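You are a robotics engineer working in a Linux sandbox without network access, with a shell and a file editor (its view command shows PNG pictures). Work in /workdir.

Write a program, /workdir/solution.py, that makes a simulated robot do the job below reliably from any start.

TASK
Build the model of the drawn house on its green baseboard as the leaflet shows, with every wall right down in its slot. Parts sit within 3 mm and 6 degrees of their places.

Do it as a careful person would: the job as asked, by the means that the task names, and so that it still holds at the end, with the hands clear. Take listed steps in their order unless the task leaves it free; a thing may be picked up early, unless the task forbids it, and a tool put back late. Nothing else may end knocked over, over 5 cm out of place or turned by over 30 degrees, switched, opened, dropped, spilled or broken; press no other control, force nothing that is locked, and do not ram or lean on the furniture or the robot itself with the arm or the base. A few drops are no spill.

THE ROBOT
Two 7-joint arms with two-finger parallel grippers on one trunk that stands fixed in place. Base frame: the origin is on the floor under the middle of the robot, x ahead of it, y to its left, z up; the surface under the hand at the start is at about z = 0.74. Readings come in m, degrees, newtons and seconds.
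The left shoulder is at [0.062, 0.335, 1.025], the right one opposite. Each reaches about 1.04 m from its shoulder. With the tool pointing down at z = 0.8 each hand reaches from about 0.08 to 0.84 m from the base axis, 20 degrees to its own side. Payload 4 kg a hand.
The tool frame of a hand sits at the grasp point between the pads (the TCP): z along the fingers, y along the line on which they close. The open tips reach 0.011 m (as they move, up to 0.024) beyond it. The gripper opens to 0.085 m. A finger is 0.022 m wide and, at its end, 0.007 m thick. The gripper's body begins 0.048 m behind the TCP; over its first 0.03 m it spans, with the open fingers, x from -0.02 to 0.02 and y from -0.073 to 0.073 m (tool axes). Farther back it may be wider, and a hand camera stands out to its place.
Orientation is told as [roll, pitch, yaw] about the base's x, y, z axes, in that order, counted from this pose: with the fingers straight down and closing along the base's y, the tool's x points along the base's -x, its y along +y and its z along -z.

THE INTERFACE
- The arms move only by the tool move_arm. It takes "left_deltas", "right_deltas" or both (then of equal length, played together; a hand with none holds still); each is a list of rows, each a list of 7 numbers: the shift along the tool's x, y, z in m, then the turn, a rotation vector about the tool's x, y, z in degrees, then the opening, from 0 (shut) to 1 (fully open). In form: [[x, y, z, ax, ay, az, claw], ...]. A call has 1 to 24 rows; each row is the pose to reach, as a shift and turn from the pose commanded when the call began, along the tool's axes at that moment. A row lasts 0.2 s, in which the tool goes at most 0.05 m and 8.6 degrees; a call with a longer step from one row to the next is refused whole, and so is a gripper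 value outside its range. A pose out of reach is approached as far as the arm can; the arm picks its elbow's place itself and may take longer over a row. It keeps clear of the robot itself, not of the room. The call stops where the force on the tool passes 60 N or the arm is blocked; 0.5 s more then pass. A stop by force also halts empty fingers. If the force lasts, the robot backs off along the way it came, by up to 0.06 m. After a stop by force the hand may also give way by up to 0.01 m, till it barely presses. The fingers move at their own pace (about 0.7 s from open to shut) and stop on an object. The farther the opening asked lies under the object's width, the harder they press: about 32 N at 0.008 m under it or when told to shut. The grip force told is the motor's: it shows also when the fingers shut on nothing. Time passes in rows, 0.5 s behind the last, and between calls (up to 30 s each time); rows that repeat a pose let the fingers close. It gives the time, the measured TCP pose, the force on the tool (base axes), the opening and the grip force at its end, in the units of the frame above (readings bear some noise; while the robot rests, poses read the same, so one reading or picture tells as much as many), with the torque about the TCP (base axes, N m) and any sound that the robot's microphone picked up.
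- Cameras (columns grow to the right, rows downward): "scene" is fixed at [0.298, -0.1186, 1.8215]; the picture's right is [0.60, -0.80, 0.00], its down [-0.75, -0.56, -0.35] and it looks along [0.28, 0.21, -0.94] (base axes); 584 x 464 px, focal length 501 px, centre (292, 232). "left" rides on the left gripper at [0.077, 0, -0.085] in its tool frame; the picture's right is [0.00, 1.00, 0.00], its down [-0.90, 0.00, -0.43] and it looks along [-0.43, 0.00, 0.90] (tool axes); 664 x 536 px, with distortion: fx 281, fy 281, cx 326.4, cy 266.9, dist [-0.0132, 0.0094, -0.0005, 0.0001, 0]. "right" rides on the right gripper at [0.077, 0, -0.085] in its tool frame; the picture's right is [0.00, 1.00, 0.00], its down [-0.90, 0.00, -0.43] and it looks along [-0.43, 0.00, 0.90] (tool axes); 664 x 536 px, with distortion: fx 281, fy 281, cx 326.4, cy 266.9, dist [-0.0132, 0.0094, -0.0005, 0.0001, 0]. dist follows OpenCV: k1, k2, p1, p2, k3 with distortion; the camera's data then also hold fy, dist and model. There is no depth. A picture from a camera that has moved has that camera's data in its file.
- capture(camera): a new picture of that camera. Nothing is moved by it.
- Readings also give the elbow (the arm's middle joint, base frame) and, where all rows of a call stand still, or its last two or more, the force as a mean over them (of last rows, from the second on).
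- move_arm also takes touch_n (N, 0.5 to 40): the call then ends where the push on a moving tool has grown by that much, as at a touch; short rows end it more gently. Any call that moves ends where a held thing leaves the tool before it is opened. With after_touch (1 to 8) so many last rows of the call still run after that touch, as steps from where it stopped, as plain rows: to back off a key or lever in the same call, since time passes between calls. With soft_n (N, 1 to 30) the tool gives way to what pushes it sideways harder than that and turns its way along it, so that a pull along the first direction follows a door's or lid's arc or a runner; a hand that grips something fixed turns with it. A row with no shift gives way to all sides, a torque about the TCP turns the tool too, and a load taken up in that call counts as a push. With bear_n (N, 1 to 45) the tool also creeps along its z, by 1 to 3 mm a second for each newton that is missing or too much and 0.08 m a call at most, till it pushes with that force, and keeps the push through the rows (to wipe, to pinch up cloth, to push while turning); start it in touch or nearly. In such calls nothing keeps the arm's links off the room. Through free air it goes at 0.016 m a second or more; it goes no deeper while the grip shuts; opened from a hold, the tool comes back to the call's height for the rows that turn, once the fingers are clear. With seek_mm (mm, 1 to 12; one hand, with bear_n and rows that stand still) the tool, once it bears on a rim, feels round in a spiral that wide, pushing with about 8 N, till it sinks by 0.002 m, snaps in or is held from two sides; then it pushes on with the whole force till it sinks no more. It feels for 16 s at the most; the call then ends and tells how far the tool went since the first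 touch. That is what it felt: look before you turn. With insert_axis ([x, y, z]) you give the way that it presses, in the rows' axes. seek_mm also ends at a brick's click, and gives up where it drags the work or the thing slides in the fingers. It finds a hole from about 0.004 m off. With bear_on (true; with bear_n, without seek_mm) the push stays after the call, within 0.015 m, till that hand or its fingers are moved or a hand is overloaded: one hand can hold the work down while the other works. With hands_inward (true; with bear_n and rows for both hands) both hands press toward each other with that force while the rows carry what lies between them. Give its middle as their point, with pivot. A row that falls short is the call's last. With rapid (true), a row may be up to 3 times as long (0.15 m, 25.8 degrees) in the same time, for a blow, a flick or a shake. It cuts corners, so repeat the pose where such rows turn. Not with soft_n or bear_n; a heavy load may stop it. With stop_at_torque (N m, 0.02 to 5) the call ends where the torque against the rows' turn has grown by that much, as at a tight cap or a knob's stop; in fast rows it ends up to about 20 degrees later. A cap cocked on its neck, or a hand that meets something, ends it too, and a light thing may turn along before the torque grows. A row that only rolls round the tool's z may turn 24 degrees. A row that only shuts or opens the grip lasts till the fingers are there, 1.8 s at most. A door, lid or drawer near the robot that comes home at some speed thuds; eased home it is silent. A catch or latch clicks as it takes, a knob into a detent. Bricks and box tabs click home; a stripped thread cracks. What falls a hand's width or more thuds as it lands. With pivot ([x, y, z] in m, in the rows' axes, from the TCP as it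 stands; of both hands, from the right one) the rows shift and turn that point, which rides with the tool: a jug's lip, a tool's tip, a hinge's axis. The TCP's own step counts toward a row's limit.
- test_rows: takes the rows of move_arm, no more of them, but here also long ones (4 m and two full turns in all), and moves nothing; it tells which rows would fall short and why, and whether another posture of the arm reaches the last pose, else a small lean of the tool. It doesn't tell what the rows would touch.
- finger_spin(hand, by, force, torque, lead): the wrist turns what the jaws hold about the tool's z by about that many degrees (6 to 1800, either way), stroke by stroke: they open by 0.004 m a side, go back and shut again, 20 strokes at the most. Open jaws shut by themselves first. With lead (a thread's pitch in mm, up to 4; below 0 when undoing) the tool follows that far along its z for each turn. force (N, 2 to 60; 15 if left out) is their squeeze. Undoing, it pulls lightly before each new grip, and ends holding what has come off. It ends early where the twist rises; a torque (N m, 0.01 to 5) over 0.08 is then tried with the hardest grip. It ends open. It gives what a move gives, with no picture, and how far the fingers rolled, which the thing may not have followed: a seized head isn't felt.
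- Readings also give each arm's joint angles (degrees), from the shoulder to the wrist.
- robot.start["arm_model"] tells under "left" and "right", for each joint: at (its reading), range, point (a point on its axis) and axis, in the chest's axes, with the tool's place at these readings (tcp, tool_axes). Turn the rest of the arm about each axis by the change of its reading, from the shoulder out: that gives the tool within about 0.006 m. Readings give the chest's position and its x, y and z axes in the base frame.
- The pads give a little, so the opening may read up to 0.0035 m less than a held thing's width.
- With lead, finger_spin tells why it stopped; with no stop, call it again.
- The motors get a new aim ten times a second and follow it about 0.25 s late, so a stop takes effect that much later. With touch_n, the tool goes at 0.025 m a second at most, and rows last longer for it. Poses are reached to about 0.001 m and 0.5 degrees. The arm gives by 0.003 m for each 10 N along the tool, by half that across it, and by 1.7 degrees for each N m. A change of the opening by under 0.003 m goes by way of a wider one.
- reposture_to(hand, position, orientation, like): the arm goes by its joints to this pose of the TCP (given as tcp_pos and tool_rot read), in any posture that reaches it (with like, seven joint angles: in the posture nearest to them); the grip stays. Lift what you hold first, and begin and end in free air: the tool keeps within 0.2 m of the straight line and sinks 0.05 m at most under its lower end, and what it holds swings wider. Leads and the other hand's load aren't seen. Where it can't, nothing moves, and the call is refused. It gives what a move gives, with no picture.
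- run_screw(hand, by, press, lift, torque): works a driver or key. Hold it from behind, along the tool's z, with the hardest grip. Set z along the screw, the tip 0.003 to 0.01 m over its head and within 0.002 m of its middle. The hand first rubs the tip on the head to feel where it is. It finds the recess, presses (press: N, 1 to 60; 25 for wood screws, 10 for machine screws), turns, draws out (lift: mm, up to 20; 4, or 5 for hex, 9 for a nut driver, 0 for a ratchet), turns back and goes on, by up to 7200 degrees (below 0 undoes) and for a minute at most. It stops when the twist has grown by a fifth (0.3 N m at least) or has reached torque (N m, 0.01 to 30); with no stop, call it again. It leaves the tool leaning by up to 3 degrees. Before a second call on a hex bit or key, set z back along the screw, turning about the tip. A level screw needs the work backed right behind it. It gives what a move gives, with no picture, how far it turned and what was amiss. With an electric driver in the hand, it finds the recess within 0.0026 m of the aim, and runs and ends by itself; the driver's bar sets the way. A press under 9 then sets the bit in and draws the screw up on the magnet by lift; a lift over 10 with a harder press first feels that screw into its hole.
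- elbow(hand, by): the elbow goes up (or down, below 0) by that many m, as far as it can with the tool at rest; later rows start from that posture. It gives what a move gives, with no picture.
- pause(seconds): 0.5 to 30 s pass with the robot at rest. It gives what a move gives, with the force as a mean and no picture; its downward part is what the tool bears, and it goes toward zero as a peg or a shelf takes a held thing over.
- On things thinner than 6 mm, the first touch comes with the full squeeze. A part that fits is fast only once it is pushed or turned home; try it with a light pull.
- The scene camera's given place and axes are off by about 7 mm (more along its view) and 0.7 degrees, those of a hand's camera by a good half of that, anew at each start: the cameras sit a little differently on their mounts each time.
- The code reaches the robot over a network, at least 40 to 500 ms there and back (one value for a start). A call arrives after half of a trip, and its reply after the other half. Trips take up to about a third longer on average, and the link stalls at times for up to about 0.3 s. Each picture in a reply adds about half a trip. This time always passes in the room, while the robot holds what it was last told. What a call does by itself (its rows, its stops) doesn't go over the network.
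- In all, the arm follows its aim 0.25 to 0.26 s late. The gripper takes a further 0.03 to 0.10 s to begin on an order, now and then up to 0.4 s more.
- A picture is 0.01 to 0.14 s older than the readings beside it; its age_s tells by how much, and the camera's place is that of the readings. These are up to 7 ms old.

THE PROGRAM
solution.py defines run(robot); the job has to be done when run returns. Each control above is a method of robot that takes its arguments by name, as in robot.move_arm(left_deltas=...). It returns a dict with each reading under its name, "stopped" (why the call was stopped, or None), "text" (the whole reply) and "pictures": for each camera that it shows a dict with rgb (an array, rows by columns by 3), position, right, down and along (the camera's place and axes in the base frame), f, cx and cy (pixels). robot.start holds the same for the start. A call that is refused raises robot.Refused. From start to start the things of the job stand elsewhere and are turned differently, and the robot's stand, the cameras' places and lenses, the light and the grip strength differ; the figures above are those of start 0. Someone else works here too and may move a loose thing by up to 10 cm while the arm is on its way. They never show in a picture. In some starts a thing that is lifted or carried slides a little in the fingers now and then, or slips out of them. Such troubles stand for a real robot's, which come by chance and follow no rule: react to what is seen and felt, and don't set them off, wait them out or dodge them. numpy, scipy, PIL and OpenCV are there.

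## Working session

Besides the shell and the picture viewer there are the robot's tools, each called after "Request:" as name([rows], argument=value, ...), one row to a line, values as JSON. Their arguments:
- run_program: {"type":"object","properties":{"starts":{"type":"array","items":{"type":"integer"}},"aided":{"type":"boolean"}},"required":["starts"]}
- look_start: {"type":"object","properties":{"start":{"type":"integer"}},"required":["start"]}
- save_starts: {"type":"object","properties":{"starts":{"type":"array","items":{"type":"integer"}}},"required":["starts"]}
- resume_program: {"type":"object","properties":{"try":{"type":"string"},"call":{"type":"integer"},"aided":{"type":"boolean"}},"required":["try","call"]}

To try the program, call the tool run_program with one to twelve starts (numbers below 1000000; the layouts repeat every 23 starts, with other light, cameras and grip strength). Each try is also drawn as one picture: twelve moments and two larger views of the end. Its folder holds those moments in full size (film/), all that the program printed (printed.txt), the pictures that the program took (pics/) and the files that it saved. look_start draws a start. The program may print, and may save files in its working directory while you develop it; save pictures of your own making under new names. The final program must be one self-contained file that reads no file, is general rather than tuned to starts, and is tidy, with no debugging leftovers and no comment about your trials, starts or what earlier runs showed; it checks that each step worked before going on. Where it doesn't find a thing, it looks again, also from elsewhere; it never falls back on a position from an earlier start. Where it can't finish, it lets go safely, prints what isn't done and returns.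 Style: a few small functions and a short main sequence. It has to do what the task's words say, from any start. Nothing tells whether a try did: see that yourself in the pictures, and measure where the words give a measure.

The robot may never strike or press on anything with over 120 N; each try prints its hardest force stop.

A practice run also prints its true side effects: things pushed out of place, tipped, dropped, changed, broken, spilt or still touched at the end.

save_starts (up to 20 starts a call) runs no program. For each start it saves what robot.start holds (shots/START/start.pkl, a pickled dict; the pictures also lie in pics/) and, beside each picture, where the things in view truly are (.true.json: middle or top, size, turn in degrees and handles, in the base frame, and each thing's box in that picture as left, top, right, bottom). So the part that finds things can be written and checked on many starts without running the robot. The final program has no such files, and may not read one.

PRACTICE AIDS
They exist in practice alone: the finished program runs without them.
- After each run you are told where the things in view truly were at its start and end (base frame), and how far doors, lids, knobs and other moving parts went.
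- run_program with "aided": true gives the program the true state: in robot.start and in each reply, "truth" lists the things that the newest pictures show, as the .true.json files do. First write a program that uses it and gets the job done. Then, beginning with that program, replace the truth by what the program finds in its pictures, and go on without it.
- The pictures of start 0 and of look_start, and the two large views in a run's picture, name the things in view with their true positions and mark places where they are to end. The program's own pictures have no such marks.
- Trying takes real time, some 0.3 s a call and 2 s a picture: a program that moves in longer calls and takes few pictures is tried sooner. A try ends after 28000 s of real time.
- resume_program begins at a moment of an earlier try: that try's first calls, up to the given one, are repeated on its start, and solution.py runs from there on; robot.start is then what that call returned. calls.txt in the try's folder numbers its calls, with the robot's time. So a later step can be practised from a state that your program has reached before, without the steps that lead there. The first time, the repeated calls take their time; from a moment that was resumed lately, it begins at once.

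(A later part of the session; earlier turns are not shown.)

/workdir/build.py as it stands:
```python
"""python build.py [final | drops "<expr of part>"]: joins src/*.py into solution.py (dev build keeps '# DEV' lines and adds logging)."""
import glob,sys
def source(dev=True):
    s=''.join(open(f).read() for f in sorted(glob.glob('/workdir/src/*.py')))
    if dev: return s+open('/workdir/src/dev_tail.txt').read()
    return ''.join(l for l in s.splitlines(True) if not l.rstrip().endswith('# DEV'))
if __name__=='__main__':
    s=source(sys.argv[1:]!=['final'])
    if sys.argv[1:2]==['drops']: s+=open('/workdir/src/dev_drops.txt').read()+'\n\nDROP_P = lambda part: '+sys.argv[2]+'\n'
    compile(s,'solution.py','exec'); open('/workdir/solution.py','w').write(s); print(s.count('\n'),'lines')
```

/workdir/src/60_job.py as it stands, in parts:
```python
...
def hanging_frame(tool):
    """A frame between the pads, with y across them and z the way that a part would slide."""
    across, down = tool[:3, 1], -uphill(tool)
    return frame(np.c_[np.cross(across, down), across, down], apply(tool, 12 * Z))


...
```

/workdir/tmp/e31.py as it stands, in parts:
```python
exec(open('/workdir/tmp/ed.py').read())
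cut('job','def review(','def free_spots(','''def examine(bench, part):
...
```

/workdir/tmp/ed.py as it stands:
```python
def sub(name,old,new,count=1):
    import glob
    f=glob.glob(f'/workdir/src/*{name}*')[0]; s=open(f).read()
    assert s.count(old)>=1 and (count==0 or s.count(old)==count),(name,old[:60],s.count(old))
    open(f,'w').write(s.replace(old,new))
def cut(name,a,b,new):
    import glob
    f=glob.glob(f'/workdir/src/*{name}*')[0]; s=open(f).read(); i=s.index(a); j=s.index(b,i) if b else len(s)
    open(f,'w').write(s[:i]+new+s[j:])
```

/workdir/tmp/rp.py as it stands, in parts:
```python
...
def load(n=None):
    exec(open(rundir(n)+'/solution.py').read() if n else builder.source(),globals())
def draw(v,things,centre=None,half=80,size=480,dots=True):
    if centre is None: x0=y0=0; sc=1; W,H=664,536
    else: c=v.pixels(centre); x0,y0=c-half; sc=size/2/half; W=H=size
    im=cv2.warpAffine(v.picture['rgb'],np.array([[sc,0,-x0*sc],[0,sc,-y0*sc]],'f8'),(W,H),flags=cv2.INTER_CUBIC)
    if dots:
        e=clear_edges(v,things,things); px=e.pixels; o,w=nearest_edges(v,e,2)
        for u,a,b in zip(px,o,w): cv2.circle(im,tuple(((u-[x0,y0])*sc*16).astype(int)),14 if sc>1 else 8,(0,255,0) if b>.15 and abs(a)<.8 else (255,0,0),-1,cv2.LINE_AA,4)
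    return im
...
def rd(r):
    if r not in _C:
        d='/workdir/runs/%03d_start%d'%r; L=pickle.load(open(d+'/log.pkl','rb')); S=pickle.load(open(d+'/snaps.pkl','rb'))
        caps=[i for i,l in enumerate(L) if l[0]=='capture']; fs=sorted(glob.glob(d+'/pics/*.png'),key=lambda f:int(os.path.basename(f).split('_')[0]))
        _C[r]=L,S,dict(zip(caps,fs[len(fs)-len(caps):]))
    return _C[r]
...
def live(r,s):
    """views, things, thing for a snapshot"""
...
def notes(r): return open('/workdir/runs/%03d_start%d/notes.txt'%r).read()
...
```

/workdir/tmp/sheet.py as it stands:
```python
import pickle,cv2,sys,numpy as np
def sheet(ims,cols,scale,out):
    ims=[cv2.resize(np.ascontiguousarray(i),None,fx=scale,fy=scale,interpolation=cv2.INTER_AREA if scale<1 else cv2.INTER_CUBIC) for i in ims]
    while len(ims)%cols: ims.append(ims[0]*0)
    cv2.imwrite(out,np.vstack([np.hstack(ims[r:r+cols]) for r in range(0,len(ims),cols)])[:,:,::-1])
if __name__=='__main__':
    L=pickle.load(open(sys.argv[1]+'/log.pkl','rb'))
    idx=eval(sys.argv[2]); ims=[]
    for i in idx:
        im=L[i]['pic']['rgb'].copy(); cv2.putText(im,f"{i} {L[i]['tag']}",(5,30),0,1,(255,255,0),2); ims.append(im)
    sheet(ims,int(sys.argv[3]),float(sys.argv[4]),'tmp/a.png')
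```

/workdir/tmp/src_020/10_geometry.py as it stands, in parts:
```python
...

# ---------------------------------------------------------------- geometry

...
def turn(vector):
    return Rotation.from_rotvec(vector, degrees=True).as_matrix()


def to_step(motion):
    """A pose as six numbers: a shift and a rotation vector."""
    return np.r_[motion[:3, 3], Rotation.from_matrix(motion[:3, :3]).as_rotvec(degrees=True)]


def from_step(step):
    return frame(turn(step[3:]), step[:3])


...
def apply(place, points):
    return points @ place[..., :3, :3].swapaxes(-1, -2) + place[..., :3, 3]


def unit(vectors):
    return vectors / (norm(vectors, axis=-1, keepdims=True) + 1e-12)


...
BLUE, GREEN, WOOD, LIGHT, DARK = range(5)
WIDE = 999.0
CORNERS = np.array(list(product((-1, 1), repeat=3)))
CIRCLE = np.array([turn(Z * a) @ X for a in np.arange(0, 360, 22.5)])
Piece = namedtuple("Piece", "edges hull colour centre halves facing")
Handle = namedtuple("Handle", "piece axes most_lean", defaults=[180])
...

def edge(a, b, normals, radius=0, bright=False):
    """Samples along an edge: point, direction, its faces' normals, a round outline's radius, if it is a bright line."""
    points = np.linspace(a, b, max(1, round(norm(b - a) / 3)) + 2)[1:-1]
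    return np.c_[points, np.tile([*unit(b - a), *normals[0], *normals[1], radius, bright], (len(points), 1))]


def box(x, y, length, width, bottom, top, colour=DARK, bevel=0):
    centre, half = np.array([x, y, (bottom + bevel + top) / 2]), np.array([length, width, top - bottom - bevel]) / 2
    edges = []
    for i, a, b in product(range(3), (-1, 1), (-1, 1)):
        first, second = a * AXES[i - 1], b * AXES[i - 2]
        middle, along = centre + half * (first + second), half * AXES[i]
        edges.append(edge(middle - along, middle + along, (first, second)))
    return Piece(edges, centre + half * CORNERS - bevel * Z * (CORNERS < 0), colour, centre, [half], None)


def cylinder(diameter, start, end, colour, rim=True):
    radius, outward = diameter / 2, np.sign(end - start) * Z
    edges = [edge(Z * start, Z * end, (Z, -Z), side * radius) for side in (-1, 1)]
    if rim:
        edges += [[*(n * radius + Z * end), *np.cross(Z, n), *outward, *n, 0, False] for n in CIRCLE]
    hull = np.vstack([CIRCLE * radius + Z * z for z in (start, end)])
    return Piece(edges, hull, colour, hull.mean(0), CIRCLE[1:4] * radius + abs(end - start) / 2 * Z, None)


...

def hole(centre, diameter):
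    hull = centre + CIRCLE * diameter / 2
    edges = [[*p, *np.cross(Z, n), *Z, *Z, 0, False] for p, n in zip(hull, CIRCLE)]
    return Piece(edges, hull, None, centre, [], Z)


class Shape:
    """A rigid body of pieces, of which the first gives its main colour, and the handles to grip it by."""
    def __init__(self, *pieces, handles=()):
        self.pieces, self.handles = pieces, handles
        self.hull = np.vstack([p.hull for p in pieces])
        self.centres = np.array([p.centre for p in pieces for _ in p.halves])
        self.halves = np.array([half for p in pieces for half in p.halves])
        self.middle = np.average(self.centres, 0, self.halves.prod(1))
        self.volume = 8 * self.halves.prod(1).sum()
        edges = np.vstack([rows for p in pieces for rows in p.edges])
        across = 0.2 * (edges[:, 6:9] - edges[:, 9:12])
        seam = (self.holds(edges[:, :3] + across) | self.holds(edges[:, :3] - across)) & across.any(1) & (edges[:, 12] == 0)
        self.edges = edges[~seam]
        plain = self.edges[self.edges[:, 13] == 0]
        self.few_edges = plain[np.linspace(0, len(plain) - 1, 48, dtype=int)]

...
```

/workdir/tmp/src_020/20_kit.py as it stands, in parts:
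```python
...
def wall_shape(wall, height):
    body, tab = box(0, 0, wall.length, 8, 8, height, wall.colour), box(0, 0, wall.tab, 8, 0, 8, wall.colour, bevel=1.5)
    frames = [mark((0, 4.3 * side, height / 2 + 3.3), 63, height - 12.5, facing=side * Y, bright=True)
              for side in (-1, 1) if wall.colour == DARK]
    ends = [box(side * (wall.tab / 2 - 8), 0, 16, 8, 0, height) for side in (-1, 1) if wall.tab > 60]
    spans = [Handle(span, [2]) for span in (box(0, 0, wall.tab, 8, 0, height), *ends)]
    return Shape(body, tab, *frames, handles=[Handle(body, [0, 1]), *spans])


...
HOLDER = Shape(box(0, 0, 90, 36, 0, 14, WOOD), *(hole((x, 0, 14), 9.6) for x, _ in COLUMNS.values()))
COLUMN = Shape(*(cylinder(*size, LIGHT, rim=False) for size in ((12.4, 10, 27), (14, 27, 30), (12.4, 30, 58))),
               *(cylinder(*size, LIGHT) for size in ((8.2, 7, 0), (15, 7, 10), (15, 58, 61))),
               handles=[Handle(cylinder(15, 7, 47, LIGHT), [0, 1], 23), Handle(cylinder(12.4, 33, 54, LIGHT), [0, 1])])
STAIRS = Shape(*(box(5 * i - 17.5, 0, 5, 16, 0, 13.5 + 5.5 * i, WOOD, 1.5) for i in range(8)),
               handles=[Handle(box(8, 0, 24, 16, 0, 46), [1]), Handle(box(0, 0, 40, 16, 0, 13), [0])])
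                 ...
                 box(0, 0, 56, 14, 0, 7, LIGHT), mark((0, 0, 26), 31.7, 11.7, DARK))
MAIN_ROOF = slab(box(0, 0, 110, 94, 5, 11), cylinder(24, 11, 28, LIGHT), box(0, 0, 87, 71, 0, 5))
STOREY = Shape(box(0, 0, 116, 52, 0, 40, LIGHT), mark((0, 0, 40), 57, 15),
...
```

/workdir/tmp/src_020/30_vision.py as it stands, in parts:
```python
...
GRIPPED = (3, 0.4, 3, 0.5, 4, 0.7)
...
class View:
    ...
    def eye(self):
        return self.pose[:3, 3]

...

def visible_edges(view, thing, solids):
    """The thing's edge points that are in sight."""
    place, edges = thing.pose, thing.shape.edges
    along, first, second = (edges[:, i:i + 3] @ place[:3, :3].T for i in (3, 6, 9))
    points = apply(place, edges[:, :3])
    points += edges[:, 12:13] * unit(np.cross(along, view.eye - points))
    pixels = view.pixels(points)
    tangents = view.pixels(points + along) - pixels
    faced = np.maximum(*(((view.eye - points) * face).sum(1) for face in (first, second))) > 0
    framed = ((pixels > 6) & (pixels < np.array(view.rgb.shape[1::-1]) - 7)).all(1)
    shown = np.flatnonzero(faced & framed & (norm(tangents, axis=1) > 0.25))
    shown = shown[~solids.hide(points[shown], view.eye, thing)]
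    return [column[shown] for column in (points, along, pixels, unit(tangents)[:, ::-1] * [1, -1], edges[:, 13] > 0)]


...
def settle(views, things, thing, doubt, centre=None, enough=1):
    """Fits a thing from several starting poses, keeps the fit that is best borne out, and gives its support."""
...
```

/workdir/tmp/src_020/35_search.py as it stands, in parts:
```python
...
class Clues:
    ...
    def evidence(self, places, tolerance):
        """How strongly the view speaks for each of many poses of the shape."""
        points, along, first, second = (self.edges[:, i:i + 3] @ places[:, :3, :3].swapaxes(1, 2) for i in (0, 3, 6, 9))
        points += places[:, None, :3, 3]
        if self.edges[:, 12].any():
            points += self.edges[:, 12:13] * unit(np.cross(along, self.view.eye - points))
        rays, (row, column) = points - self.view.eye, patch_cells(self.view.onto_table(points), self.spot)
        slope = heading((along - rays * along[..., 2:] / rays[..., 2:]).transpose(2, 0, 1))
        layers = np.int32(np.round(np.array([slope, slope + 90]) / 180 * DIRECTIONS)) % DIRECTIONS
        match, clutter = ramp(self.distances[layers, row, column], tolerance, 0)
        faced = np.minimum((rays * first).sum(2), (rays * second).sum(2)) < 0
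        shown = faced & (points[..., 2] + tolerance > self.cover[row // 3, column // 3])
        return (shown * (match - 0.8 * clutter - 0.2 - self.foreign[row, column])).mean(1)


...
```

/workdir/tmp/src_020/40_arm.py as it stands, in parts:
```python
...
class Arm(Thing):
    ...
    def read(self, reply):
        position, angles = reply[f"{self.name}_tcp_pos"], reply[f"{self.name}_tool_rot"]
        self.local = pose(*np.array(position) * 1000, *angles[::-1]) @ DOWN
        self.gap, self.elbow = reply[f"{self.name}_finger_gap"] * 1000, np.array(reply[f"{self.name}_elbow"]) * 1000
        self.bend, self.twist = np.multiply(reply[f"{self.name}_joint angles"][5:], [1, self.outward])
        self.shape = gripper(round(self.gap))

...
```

View /workdir/tmp/a.png

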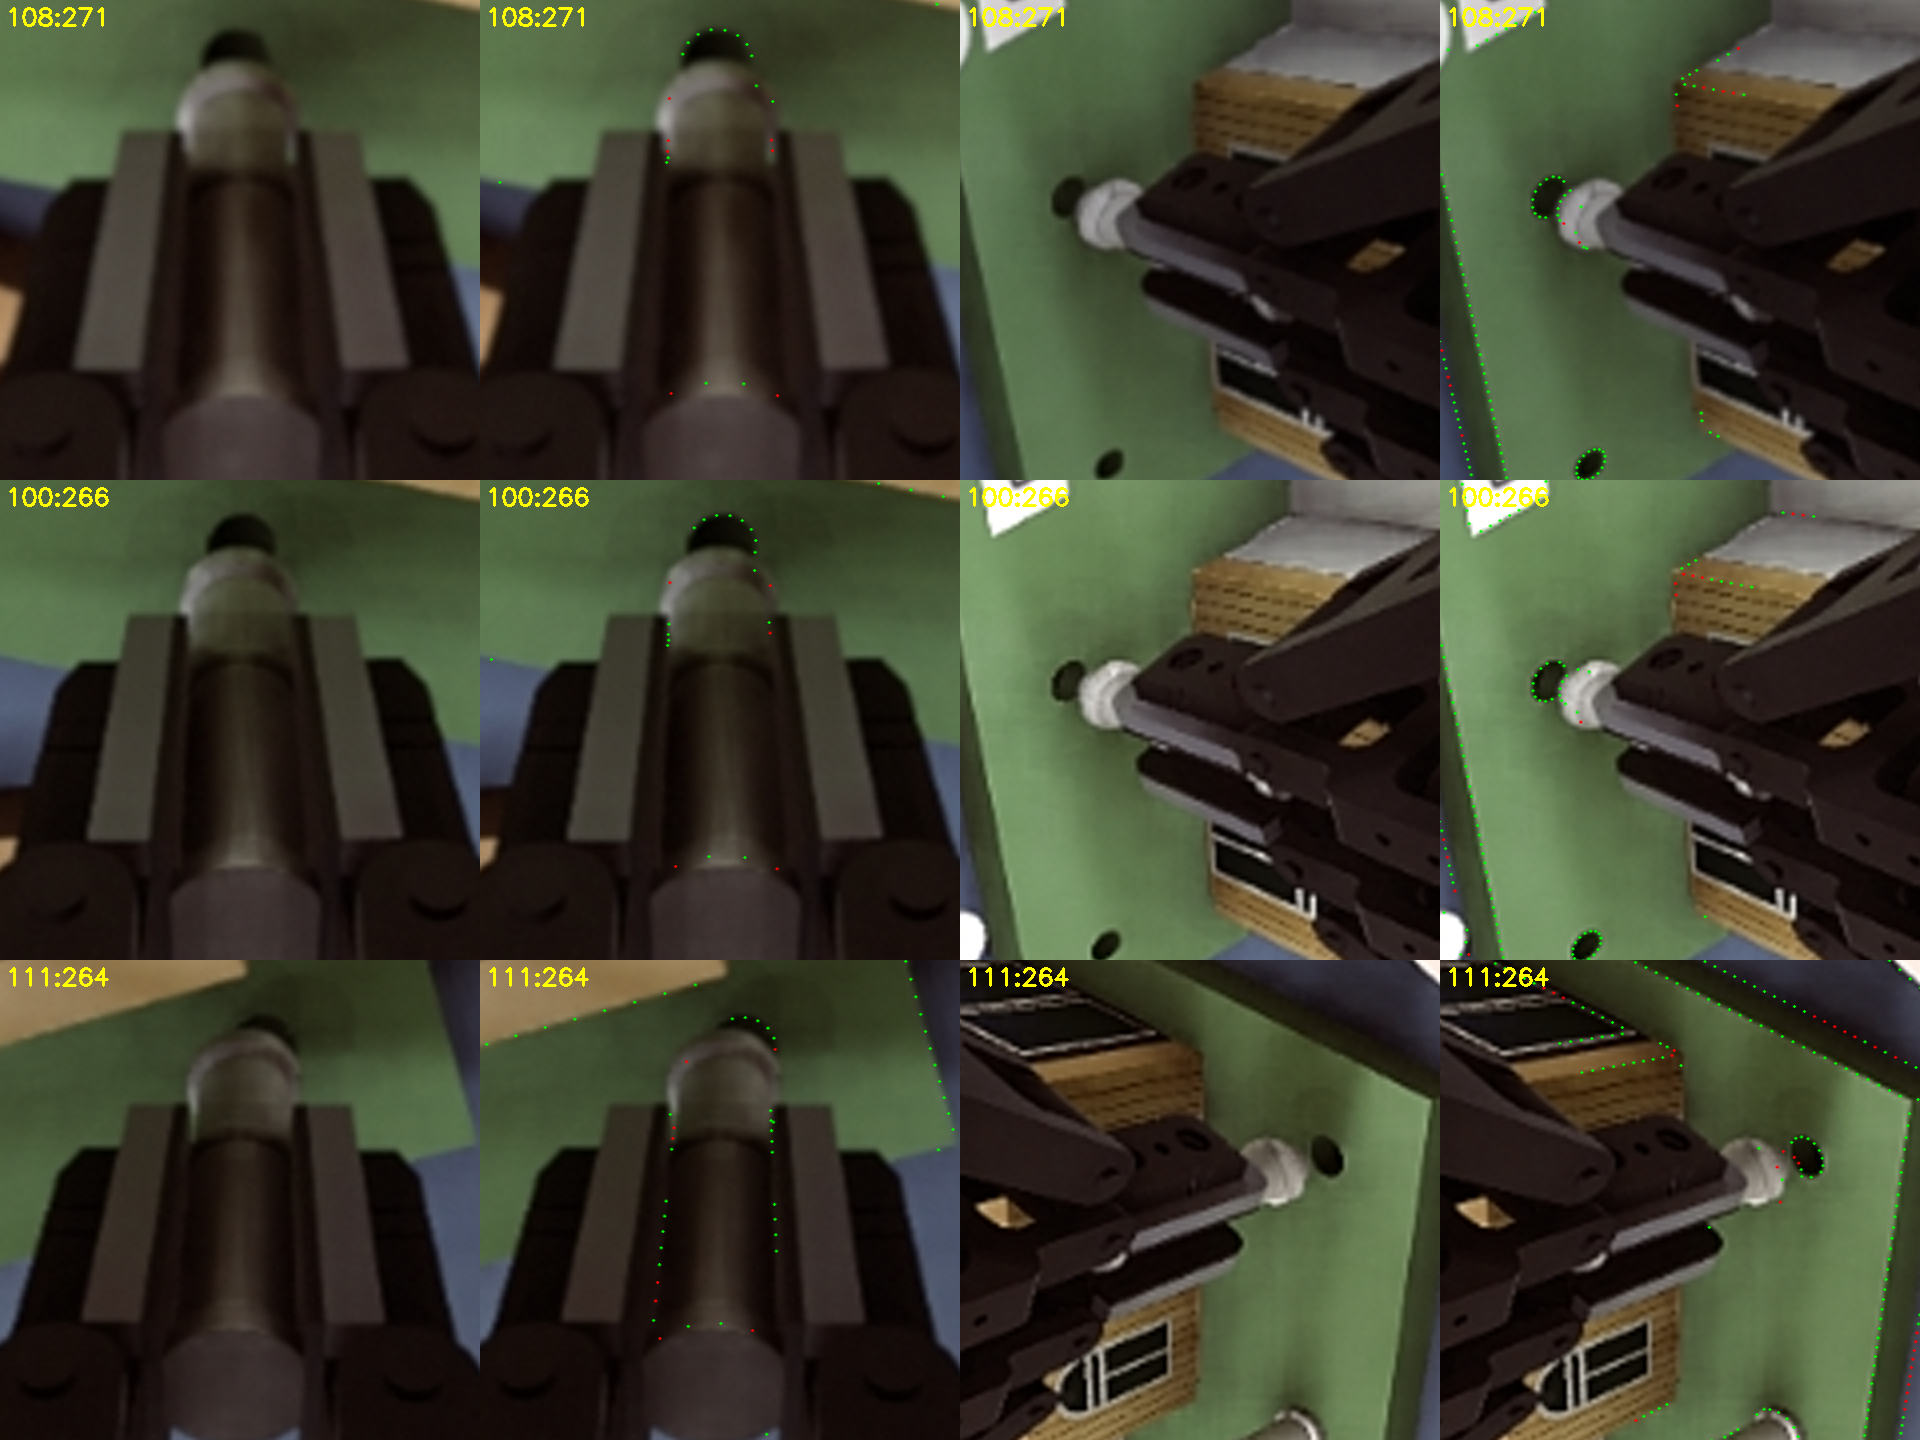

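```bash
cd /workdir && cat > tmp/e32.py <<'EOF'
exec(open('/workdir/tmp/ed.py').read())
sub('geometry','''WIDE = 999.0
''','''PLAIN, BRIGHT, OUTLINE = range(3)  # an edge shows as a step, as a bright line, or only against what lies behind it
''')
cut('geometry','def edge(','def box(','''def edge(a, b, normals, radius=0, kind=PLAIN):
    """Samples along an edge: point, direction, the normals of its faces, a round side's radius, and its kind."""
    points = np.linspace(a, b, max(1, round(norm(b - a) / 3)) + 2)[1:-1]
    return np.c_[points, np.tile([*unit(b - a), *normals[0], *normals[1], radius, kind], (len(points), 1))]


''')
cut('geometry','def cylinder(','def hole(','''def cylinder(diameter, bottom, top, rims=True):
    radius = diameter / 2
    edges = [edge(Z * bottom, Z * top, (Z, -Z), side * radius) for side in (-1, 1)]
    for n in np.vstack([CIRCLE, CIRCLE @ turn(11.25 * Z)]) if rims else []:
        edges += [[*(n * radius + Z * z), *np.cross(Z, n), *face, *n, 0, OUTLINE] for z, face in ((bottom, -Z), (top, Z))]
    hull = np.vstack([CIRCLE * radius + Z * z for z in (bottom, top)])
    return Piece(edges, hull, LIGHT, hull.mean(0), CIRCLE[1:4] * radius + (top - bottom) / 2 * Z, None)


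def mark(centre, length, width, colour=None, facing=Z, kind=PLAIN):
    """A flat rectangle on a face: a label, a window or the mouth of a slot."""
    hull = centre + np.array([(-1, -1), (1, -1), (1, 1), (-1, 1)]) @ [X * length, np.cross(facing, X) * width] / 2
    edges = [edge(hull[i - 1], hull[i], (facing, facing), 0, kind) for i in range(4)]
    return Piece(edges, hull, colour, centre, [], facing)


''')
sub('geometry','*Z, *Z, 0, False]','*Z, *Z, 0, PLAIN]')
sub('geometry','plain = self.edges[self.edges[:, 13] == 0]','plain = self.edges[self.edges[:, 13] != BRIGHT]')
sub('kit','facing=side * Y, bright=True)','facing=side * Y, kind=BRIGHT)')
cut('kit','COLUMN = Shape(','STAIRS = ','''COLUMN = Shape(*(cylinder(*size, rims=False) for size in ((12.4, 10, 27), (14, 27, 30), (12.4, 30, 58))),
               cylinder(8.2, 0, 7), cylinder(15, 7, 10), cylinder(15, 58, 61),
               handles=[Handle(cylinder(15, 7, 47), [0, 1], 23), Handle(cylinder(12.4, 33, 54), [0, 1])])
''')
sub('kit','cylinder(24, 11, 28, LIGHT)','cylinder(24, 11, 28)')
sub('vision','''    faced = np.maximum(*(((view.eye - points) * face).sum(1) for face in (first, second))) > 0
''','')
sub('vision','np.flatnonzero(faced & framed','np.flatnonzero(faced(points - view.eye, first, second, edges[:, 13]) & framed')
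sub('vision','edges[:, 13] > 0)]','edges[:, 13] == BRIGHT)]')
sub('vision','''def visible_edges(''','''def faced(rays, first, second, kinds):
    """Which edges show along these lines of sight, given the normals of their two faces."""
    one, other = ((rays * normals).sum(-1) < 0 for normals in (first, second))
    return np.where(kinds == OUTLINE, one ^ other, one | other)


def visible_edges(''')
sub('search','''        faced = np.minimum((rays * first).sum(2), (rays * second).sum(2)) < 0
        shown = faced & (''','''        shown = faced(rays, first, second, self.edges[:, 13]) & (''')
EOF
grep -n WIDE src/*; python tmp/e32.py && python build.py
cat > tmp/cz2.py <<'EOF'
exec(open('/workdir/tmp/rp.py').read()); load()
if len(sys.argv)>1: exec(sys.argv[1])
V=lambda s:np.array(s.split(),float)
ims=[]; out=[]
for st in (93,99,100,101,102,104,108,111):
    r=(20,st); cur=None
    for l in notes(r).split('\n'):
        if ' plan ' in l: cur='column' in l and dict(slip=np.eye(4),local=None,n=0)
        if not cur: continue
        if ' measure ' in l:
            cur['slip']=cur['slip']@from_step(V(re.search(r'slip \[(.*?)\]',l)[1])); i=int(l.split()[0])
            views,things,t=live(r,[s for s in rd(r)[1] if s['i']==i and s['what']=='measure'][0]); old=t.local; nominal=old@inv(cur['slip'])
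            t.local=nominal if cur['local'] is None else cur['local']
            sh=settle(views,things,t,GRIPPED,hanging_frame(t.base.pose)); cur['local']=t.local
            d=to_step(inv(old)@t.local); tip=(t.local-nominal)[:3,3]; tilt=to_step(t.local@inv(nominal))[3:5]; oldtip=(old-nominal)[:3,3]
        if ' down ' in l:
            dn=V(re.search(r'\[(.*?)\]',l)[1])[:3]
            print(st,i,'share %.2f'%sh,'tip(tool)',tip.round(1),'old',oldtip.round(1),'tilt',tilt.round(1),'down',dn,'->',(dn+d[:3]).round(1))
            if dn[2]<3: out.append(np.r_[dn,dn+d[:3]])
            if (st,i) in ((108,271),(100,266),(111,264),(108,275),(101,258),(102,280)): ims+=[draw(v,things,apply(t.pose,Z*(25 if k==0 else 10)),(60,30)[k]) for k,v in enumerate(views)]
print('rms',np.sqrt((np.array(out)**2).mean(0)).round(2))
sheet(ims,4,1,'/workdir/tmp/a.png')
EOF
python tmp/cz2.py
```

```text
src/10_geometry.py:89:WIDE = 999.0
1642 lines
93 235 share 0.63 tip(tool) [-0.8 -0.4  0.6] old [ 0.5 -0.5 -0.6] tilt [ 0.  -0.9] down [0.39 0.61 0.92] -> [-0.3 -0.4 -0.3]
93 255 share 0.68 tip(tool) [-0.2  0.3 -1. ] old [ 0.1  0.3 -2.3] tilt [-0.1 -0.3] down [-1.44  0.98  1.37] -> [-1.2  0.8  0.1]
99 276 share 0.63 tip(tool) [-2.2  0.4  2.6] old [0.5 0.  0.6] tilt [-0.1 -0.9] down [-0.57 -0.76  0.55] -> [ 1.4  1.1 -1.4]
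99 296 share 0.76 tip(tool) [-0.9  0.5  0.8] old [-0.7 -0.2  0.2] tilt [-0.2  0.5] down [ 0.62 -0.02 -0.04] -> [ 0.4  0.6 -0.7]
100 266 share 0.65 tip(tool) [ 0.5  0.  -1.2] old [ 0.8  0.  -2.4] tilt [ 0.1 -0.8] down [0.09 0.18 1.58] -> [0.2 0.  0.4]
100 286 share 0.70 tip(tool) [-0.7  1.  -1.4] old [-0.8  0.9 -2.5] tilt [-0.5 -0.5] down [0.27 0.05 1.7 ] -> [0.4 0.2 0.6]
101 238 share 0.59 tip(tool) [-0.  -0.2 -1.1] old [ 0.  -0.1 -1.7] tilt [ 0. -1.] down [ 0.03 -0.32  1.64] -> [ 0.  -0.3  1. ]
101 258 share 0.63 tip(tool) [ 2.3 -0.   1.9] old [ 1.6 -0.  -0.5] tilt [-0.   1.6] down [ 1.37 -1.53  1.52] -> [ 1.9 -2.2 -0.9]
102 280 share 0.58 tip(tool) [-0.2  0.   0.9] old [ 1.7 -0.  -1.4] tilt [ 0.  -1.5] down [-0.7   0.01  2.38] -> [ 0.8 -1.   0. ]
102 284 share 0.61 tip(tool) [0.9 0.2 1.3] old [ 1.5 -0.1 -1.1] tilt [-0.1 -0.1] down [-0.72  0.28  2.05] -> [-0.3  0.3 -0.5]
102 304 share 0.75 tip(tool) [-0.1  0.4 -1.8] old [ 0.1  0.6 -2.9] tilt [-0.1 -0.1] down [-0.42  0.36  1.7 ] -> [-0.4  0.1  0.5]
104 270 share 0.65 tip(tool) [-0.  -0.1 -0.5] old [ 0.6 -0.3 -1.2] tilt [ 0.1 -0.5] down [0.67 0.18 1.1 ] -> [ 0.4 -0.4  0.4]
104 290 share 0.71 tip(tool) [-0.2 -0.3  0.8] old [-0.3 -0.3 -0. ] tilt [0.2 1.5] down [-0.83 -0.57  0.12] -> [-0.8 -0.4 -0.7]
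108 271 share 0.62 tip(tool) [-0.1  0.3 -0.1] old [-0.1  0.  -2.1] tilt [0.  0.3] down [ 0.07 -0.75  2.25] -> [-0.1 -0.9  0.3]
108 275 share 0.65 tip(tool) [-0.3  0.3 -0. ] old [ 1.9  0.3 -0.5] tilt [ 0.1 -0.1] down [ 0.71 -0.45  7.27] -> [-0.6  1.4  6.8]
108 296 share 0.63 tip(tool) [-0.3  0.4  0.3] old [-0.4  0.5 -1.3] tilt [ 0.1 -0.7] down [ 0.39 -0.85  1.78] -> [ 0.6 -0.9  0.2]
111 244 share 0.73 tip(tool) [-0.3 -0.2  0.6] old [-0.1 -0.4  0.5] tilt [ 0.1 -1. ] down [-0.49 -0.4   0.21] -> [-0.5 -0.7  0.1]
111 264 share 0.64 tip(tool) [-1.6 -0.   1.5] old [-1.2  0.   1.3] tilt [ 0.1 -2. ] down [0.29 0.23 4.6 ] -> [ 0.2 -0.1  4.3]
111 268 share 0.62 tip(tool) [-1.8  0.1  1.4] old [-0.6 -0.1 -0. ] tilt [ 0. -2.] down [0.02 0.6  0.82] -> [-0.1 -0.5 -0.6]
rms [0.67 0.63 1.46 0.75 0.82 0.62]
```

View /workdir/tmp/a.png

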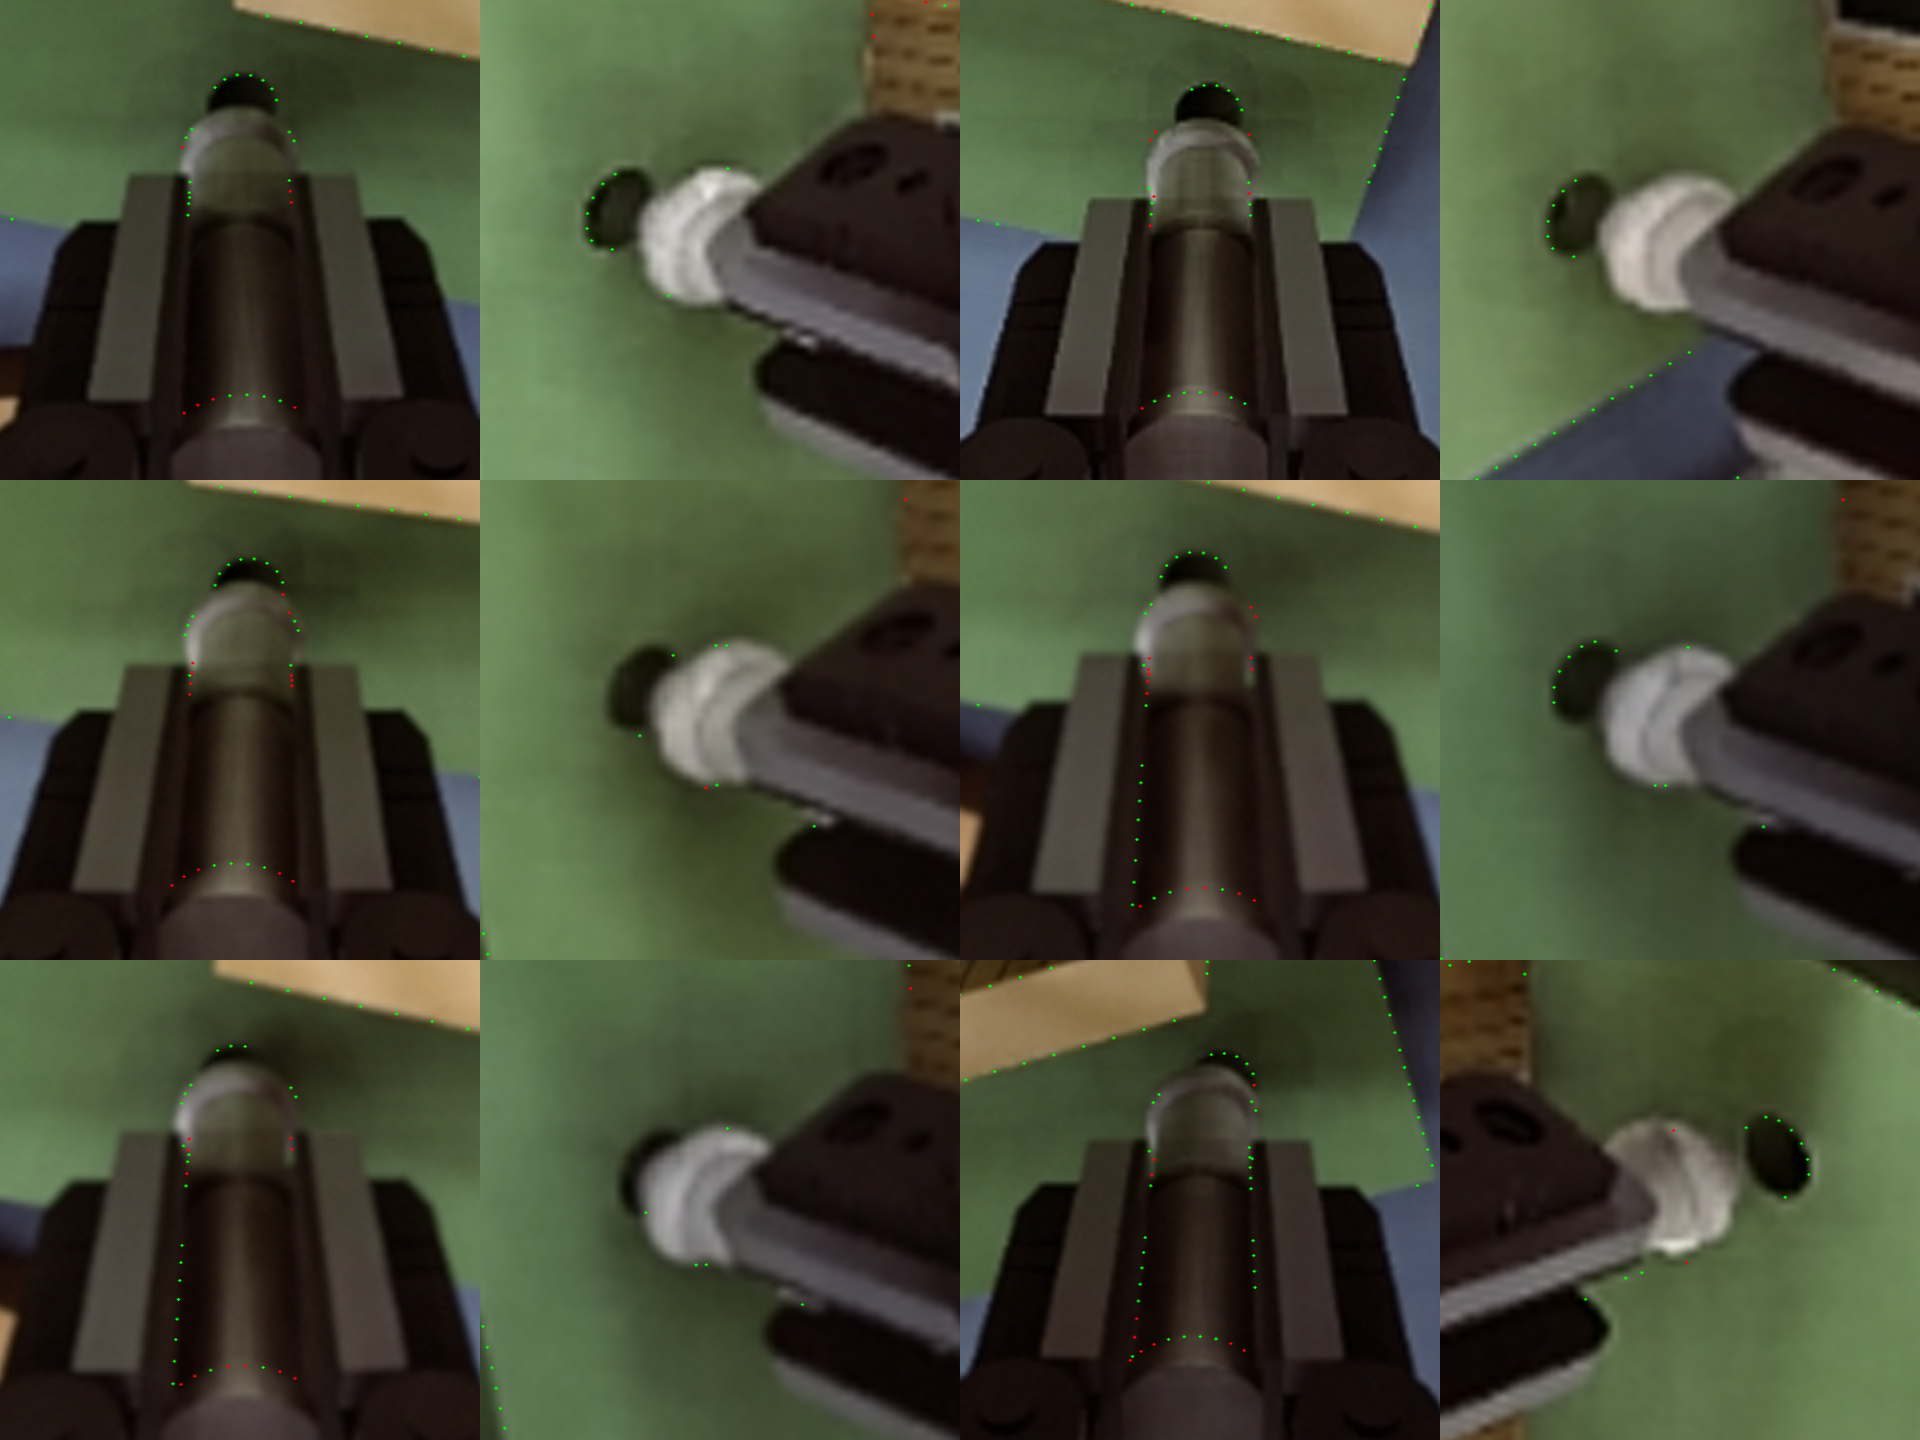

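```bash
cd /workdir && for f in 10_geometry 20_kit 30_vision 35_search; do cp tmp/src_020/$f.py src/; done && cat > tmp/e33.py <<'EOF'
exec(open('/workdir/tmp/ed.py').read())
sub('geometry','WIDE = 999.0\n','')
cut('geometry','def cylinder(','def mark(','''def cylinder(diameter, start, end, rim=False):
    """A light cylinder along z; with rim, the edge round its end counts too."""
    radius, outward = diameter / 2, np.sign(end - start) * Z
    edges = [edge(Z * start, Z * end, (Z, -Z), side * radius) for side in (-1, 1)]
    if rim:
        edges += [[*(n * radius + Z * end), *np.cross(Z, n), *outward, *n, 0, False]
                  for n in (*CIRCLE, *CIRCLE @ turn(11.25 * Z))]
    hull = np.vstack([CIRCLE * radius + Z * z for z in (start, end)])
    return Piece(edges, hull, LIGHT, hull.mean(0), CIRCLE[1:4] * radius + abs(end - start) / 2 * Z, None)


''')
cut('kit','COLUMN = Shape(','STAIRS = ','''COLUMN = Shape(cylinder(12.4, 10, 27), cylinder(14, 27, 30), cylinder(12.4, 30, 58), cylinder(8.2, 0, 7),
               cylinder(15, 10, 7, rim=True), cylinder(15, 58, 61, rim=True),
               handles=[Handle(cylinder(15, 7, 47), [0, 1], 23), Handle(cylinder(12.4, 33, 54), [0, 1])])
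''')
sub('kit','cylinder(24, 11, 28, LIGHT)','cylinder(24, 11, 28, rim=True)')
EOF
python tmp/e33.py && python build.py && python tmp/cz2.py
```

```text
1639 lines
93 235 share 0.66 tip(tool) [ 0.6 -0.4  0.1] old [ 0.5 -0.5 -0.6] tilt [-0.   0.1] down [0.39 0.61 0.92] -> [0.5 0.6 0.2]
93 255 share 0.72 tip(tool) [-0.2  0.3 -1.2] old [ 0.1  0.3 -2.3] tilt [-0.1 -0.7] down [-1.44  0.98  1.37] -> [-1.2  0.8  0.3]
99 276 share 0.68 tip(tool) [-2.6  0.6  2.5] old [0.5 0.  0.6] tilt [-0.3 -1.3] down [-0.57 -0.76  0.55] -> [ 1.6  1.5 -1.4]
99 296 share 0.79 tip(tool) [-1.   0.6  0.3] old [-0.7 -0.2  0.2] tilt [-0.1 -0.1] down [ 0.62 -0.02 -0.04] -> [ 0.4  0.8 -0.1]
100 266 share 0.76 tip(tool) [ 0.5  0.3 -0.7] old [ 0.8  0.  -2.4] tilt [ 0.1 -0. ] down [0.09 0.18 1.58] -> [ 0.4  0.1 -0.1]
100 286 share 0.75 tip(tool) [-0.9  1.  -1.1] old [-0.8  0.9 -2.5] tilt [-0.4 -0.1] down [0.27 0.05 1.7 ] -> [0.4 0.  0.2]
101 238 share 0.71 tip(tool) [-0.2 -0.3 -0.3] old [ 0.  -0.1 -1.7] tilt [ 0.1 -0.1] down [ 0.03 -0.32  1.64] -> [ 0.  -0.1  0.2]
101 258 share 0.73 tip(tool) [1.3 0.3 1. ] old [ 1.6 -0.  -0.5] tilt [-0.2 -0.3] down [ 1.37 -1.53  1.52] -> [ 1.  -1.6 -0.1]
102 280 share 0.71 tip(tool) [1.6 0.6 0.6] old [ 1.7 -0.  -1.4] tilt [-0.3  0.1] down [-0.7   0.01  2.38] -> [-0.3  0.5  0.4]
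102 284 share 0.75 tip(tool) [1.4 0.6 1.5] old [ 1.5 -0.1 -1.1] tilt [-0.5  0.5] down [-0.72  0.28  2.05] -> [-0.3  0.9 -0.6]
102 304 share 0.73 tip(tool) [-0.1  0.4 -1.7] old [ 0.1  0.6 -2.9] tilt [-0.1 -0. ] down [-0.42  0.36  1.7 ] -> [-0.4  0.1  0.5]
104 270 share 0.74 tip(tool) [ 0.2 -0.1 -0.7] old [ 0.6 -0.3 -1.2] tilt [ 0.  -0.1] down [0.67 0.18 1.1 ] -> [ 0.6 -0.2  0.5]
104 290 share 0.76 tip(tool) [-1.2  0.4  0.3] old [-0.3 -0.3 -0. ] tilt [-0.4  0.1] down [-0.83 -0.57  0.12] -> [-0.4 -1.6 -0.3]
108 271 share 0.71 tip(tool) [-0.1  0.2 -0.3] old [-0.1  0.  -2.1] tilt [0.1 0.1] down [ 0.07 -0.75  2.25] -> [-0.1 -0.9  0.4]
108 275 share 0.78 tip(tool) [-0.5  0.3  0.2] old [ 1.9  0.3 -0.5] tilt [0.1 0.1] down [ 0.71 -0.45  7.27] -> [-0.6  1.5  6.6]
108 296 share 0.71 tip(tool) [-0.2  0.3  0.6] old [-0.4  0.5 -1.3] tilt [ 0.3 -0.1] down [ 0.39 -0.85  1.78] -> [ 0.7 -0.9 -0.1]
111 244 share 0.76 tip(tool) [ 0.4 -0.3  0.2] old [-0.1 -0.4  0.5] tilt [ 0.1 -0.6] down [-0.49 -0.4   0.21] -> [-0.1 -0.1  0.5]
111 264 share 0.70 tip(tool) [1.  0.1 0.6] old [-1.2  0.   1.3] tilt [ 0.  -0.5] down [0.29 0.23 4.6 ] -> [1.1 2.3 5.4]
111 268 share 0.71 tip(tool) [-1.2  0.1  1. ] old [-0.6 -0.1 -0. ] tilt [-0.  -1.7] down [0.02 0.6  0.82] -> [ 0.1  0.  -0.2]
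rms [0.67 0.63 1.46 0.64 0.83 0.47]
```

View /workdir/tmp/a.png

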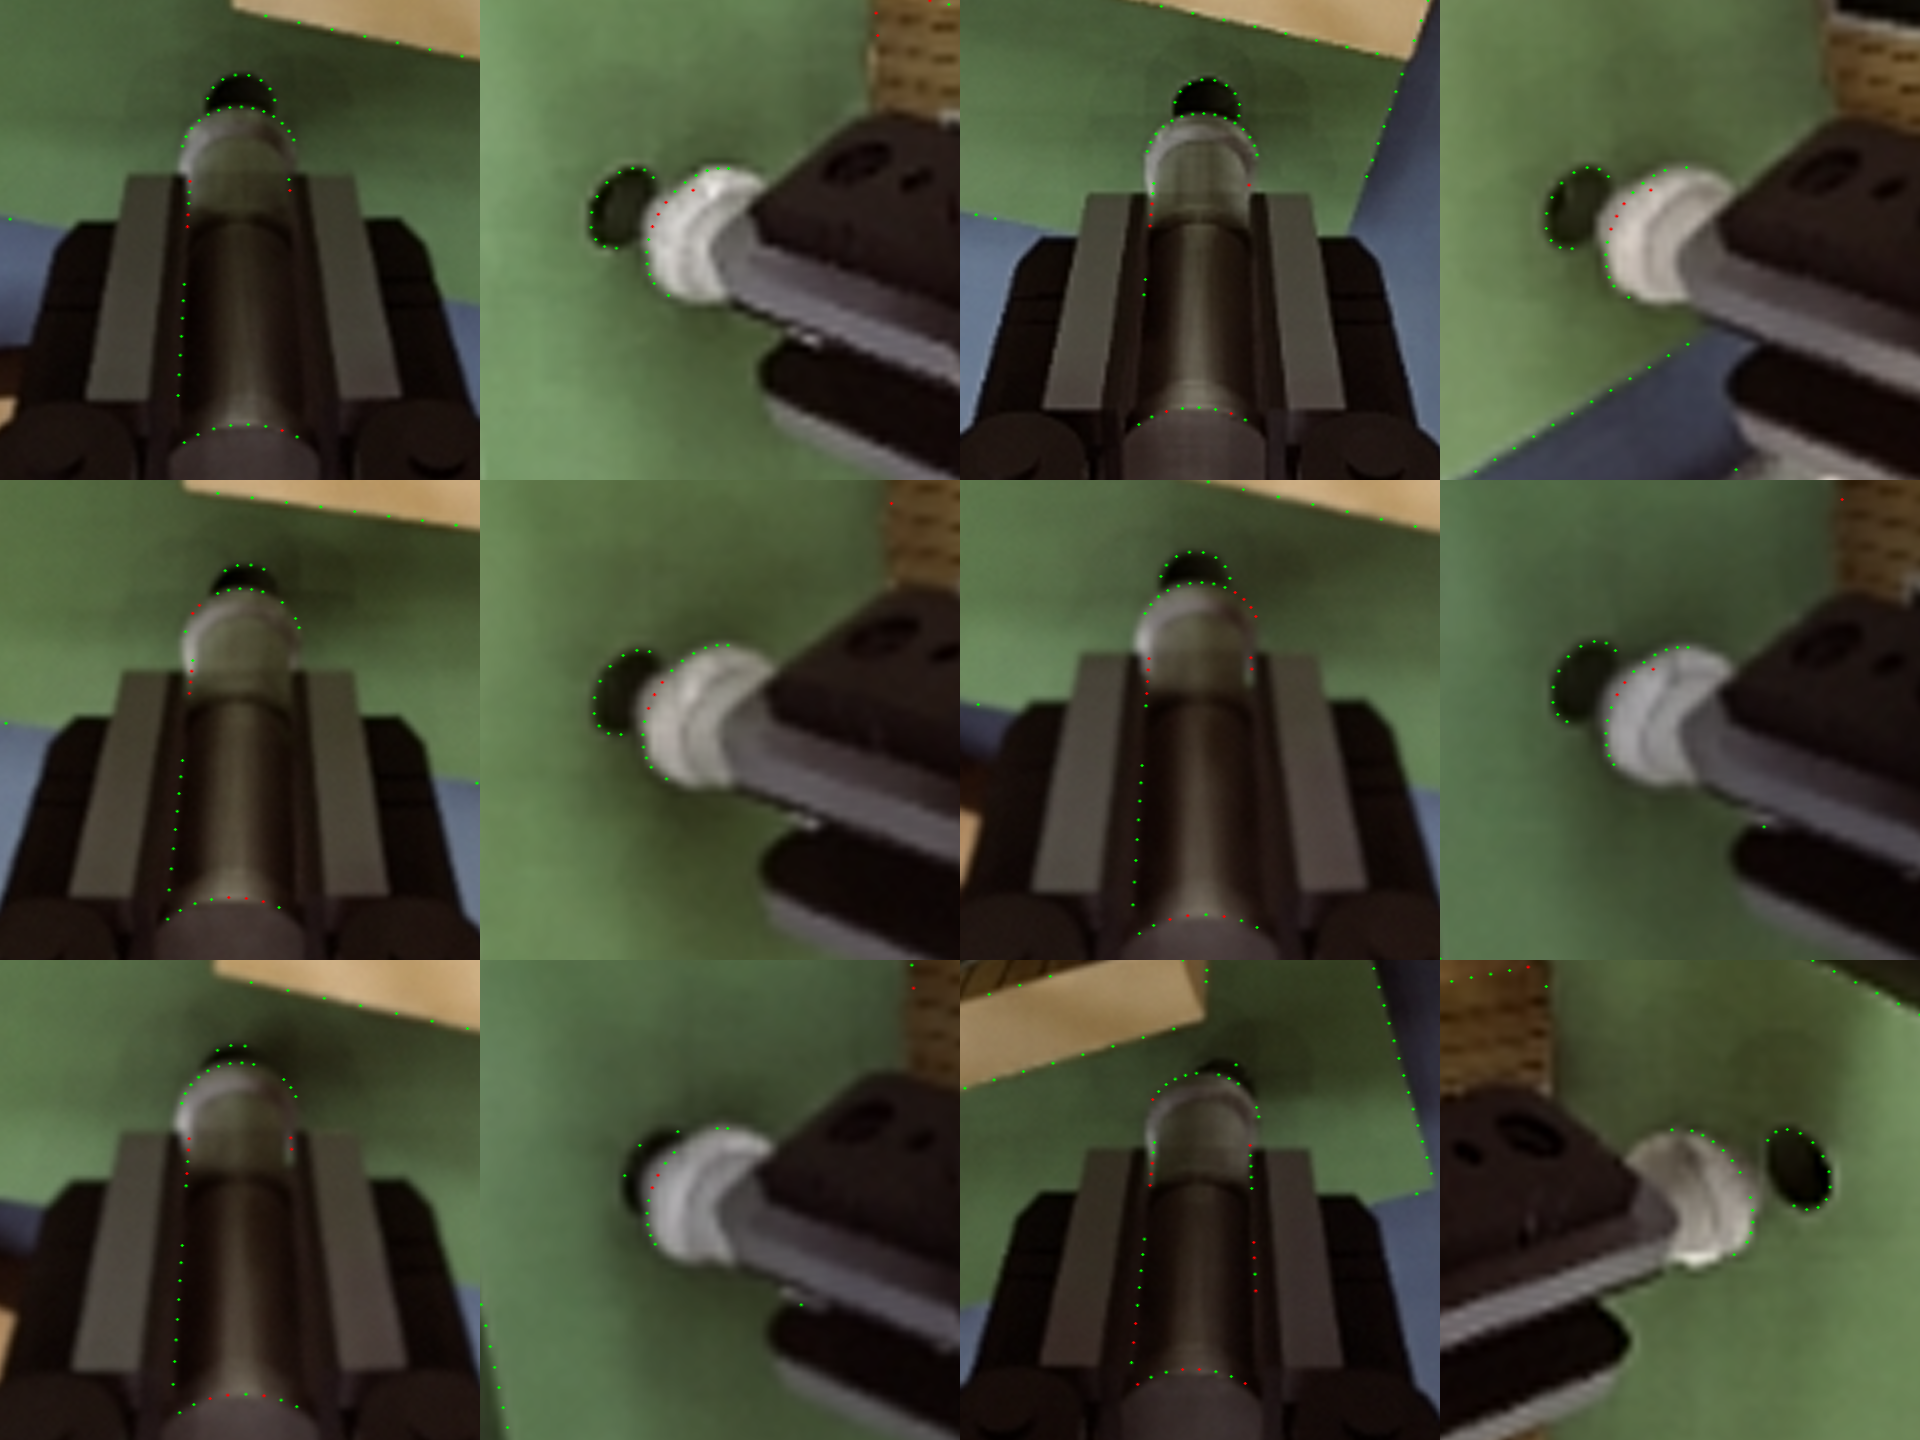

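```bash
cd /workdir && sed -i 's/if (st,i) in (.*)): ims/if (st,i) in ((99,276),(104,290),(111,268),(93,255)): ims/' tmp/cz2.py && python tmp/cz2.py | tail -1
```

```text
rms [0.67 0.63 1.46 0.64 0.83 0.47]
```

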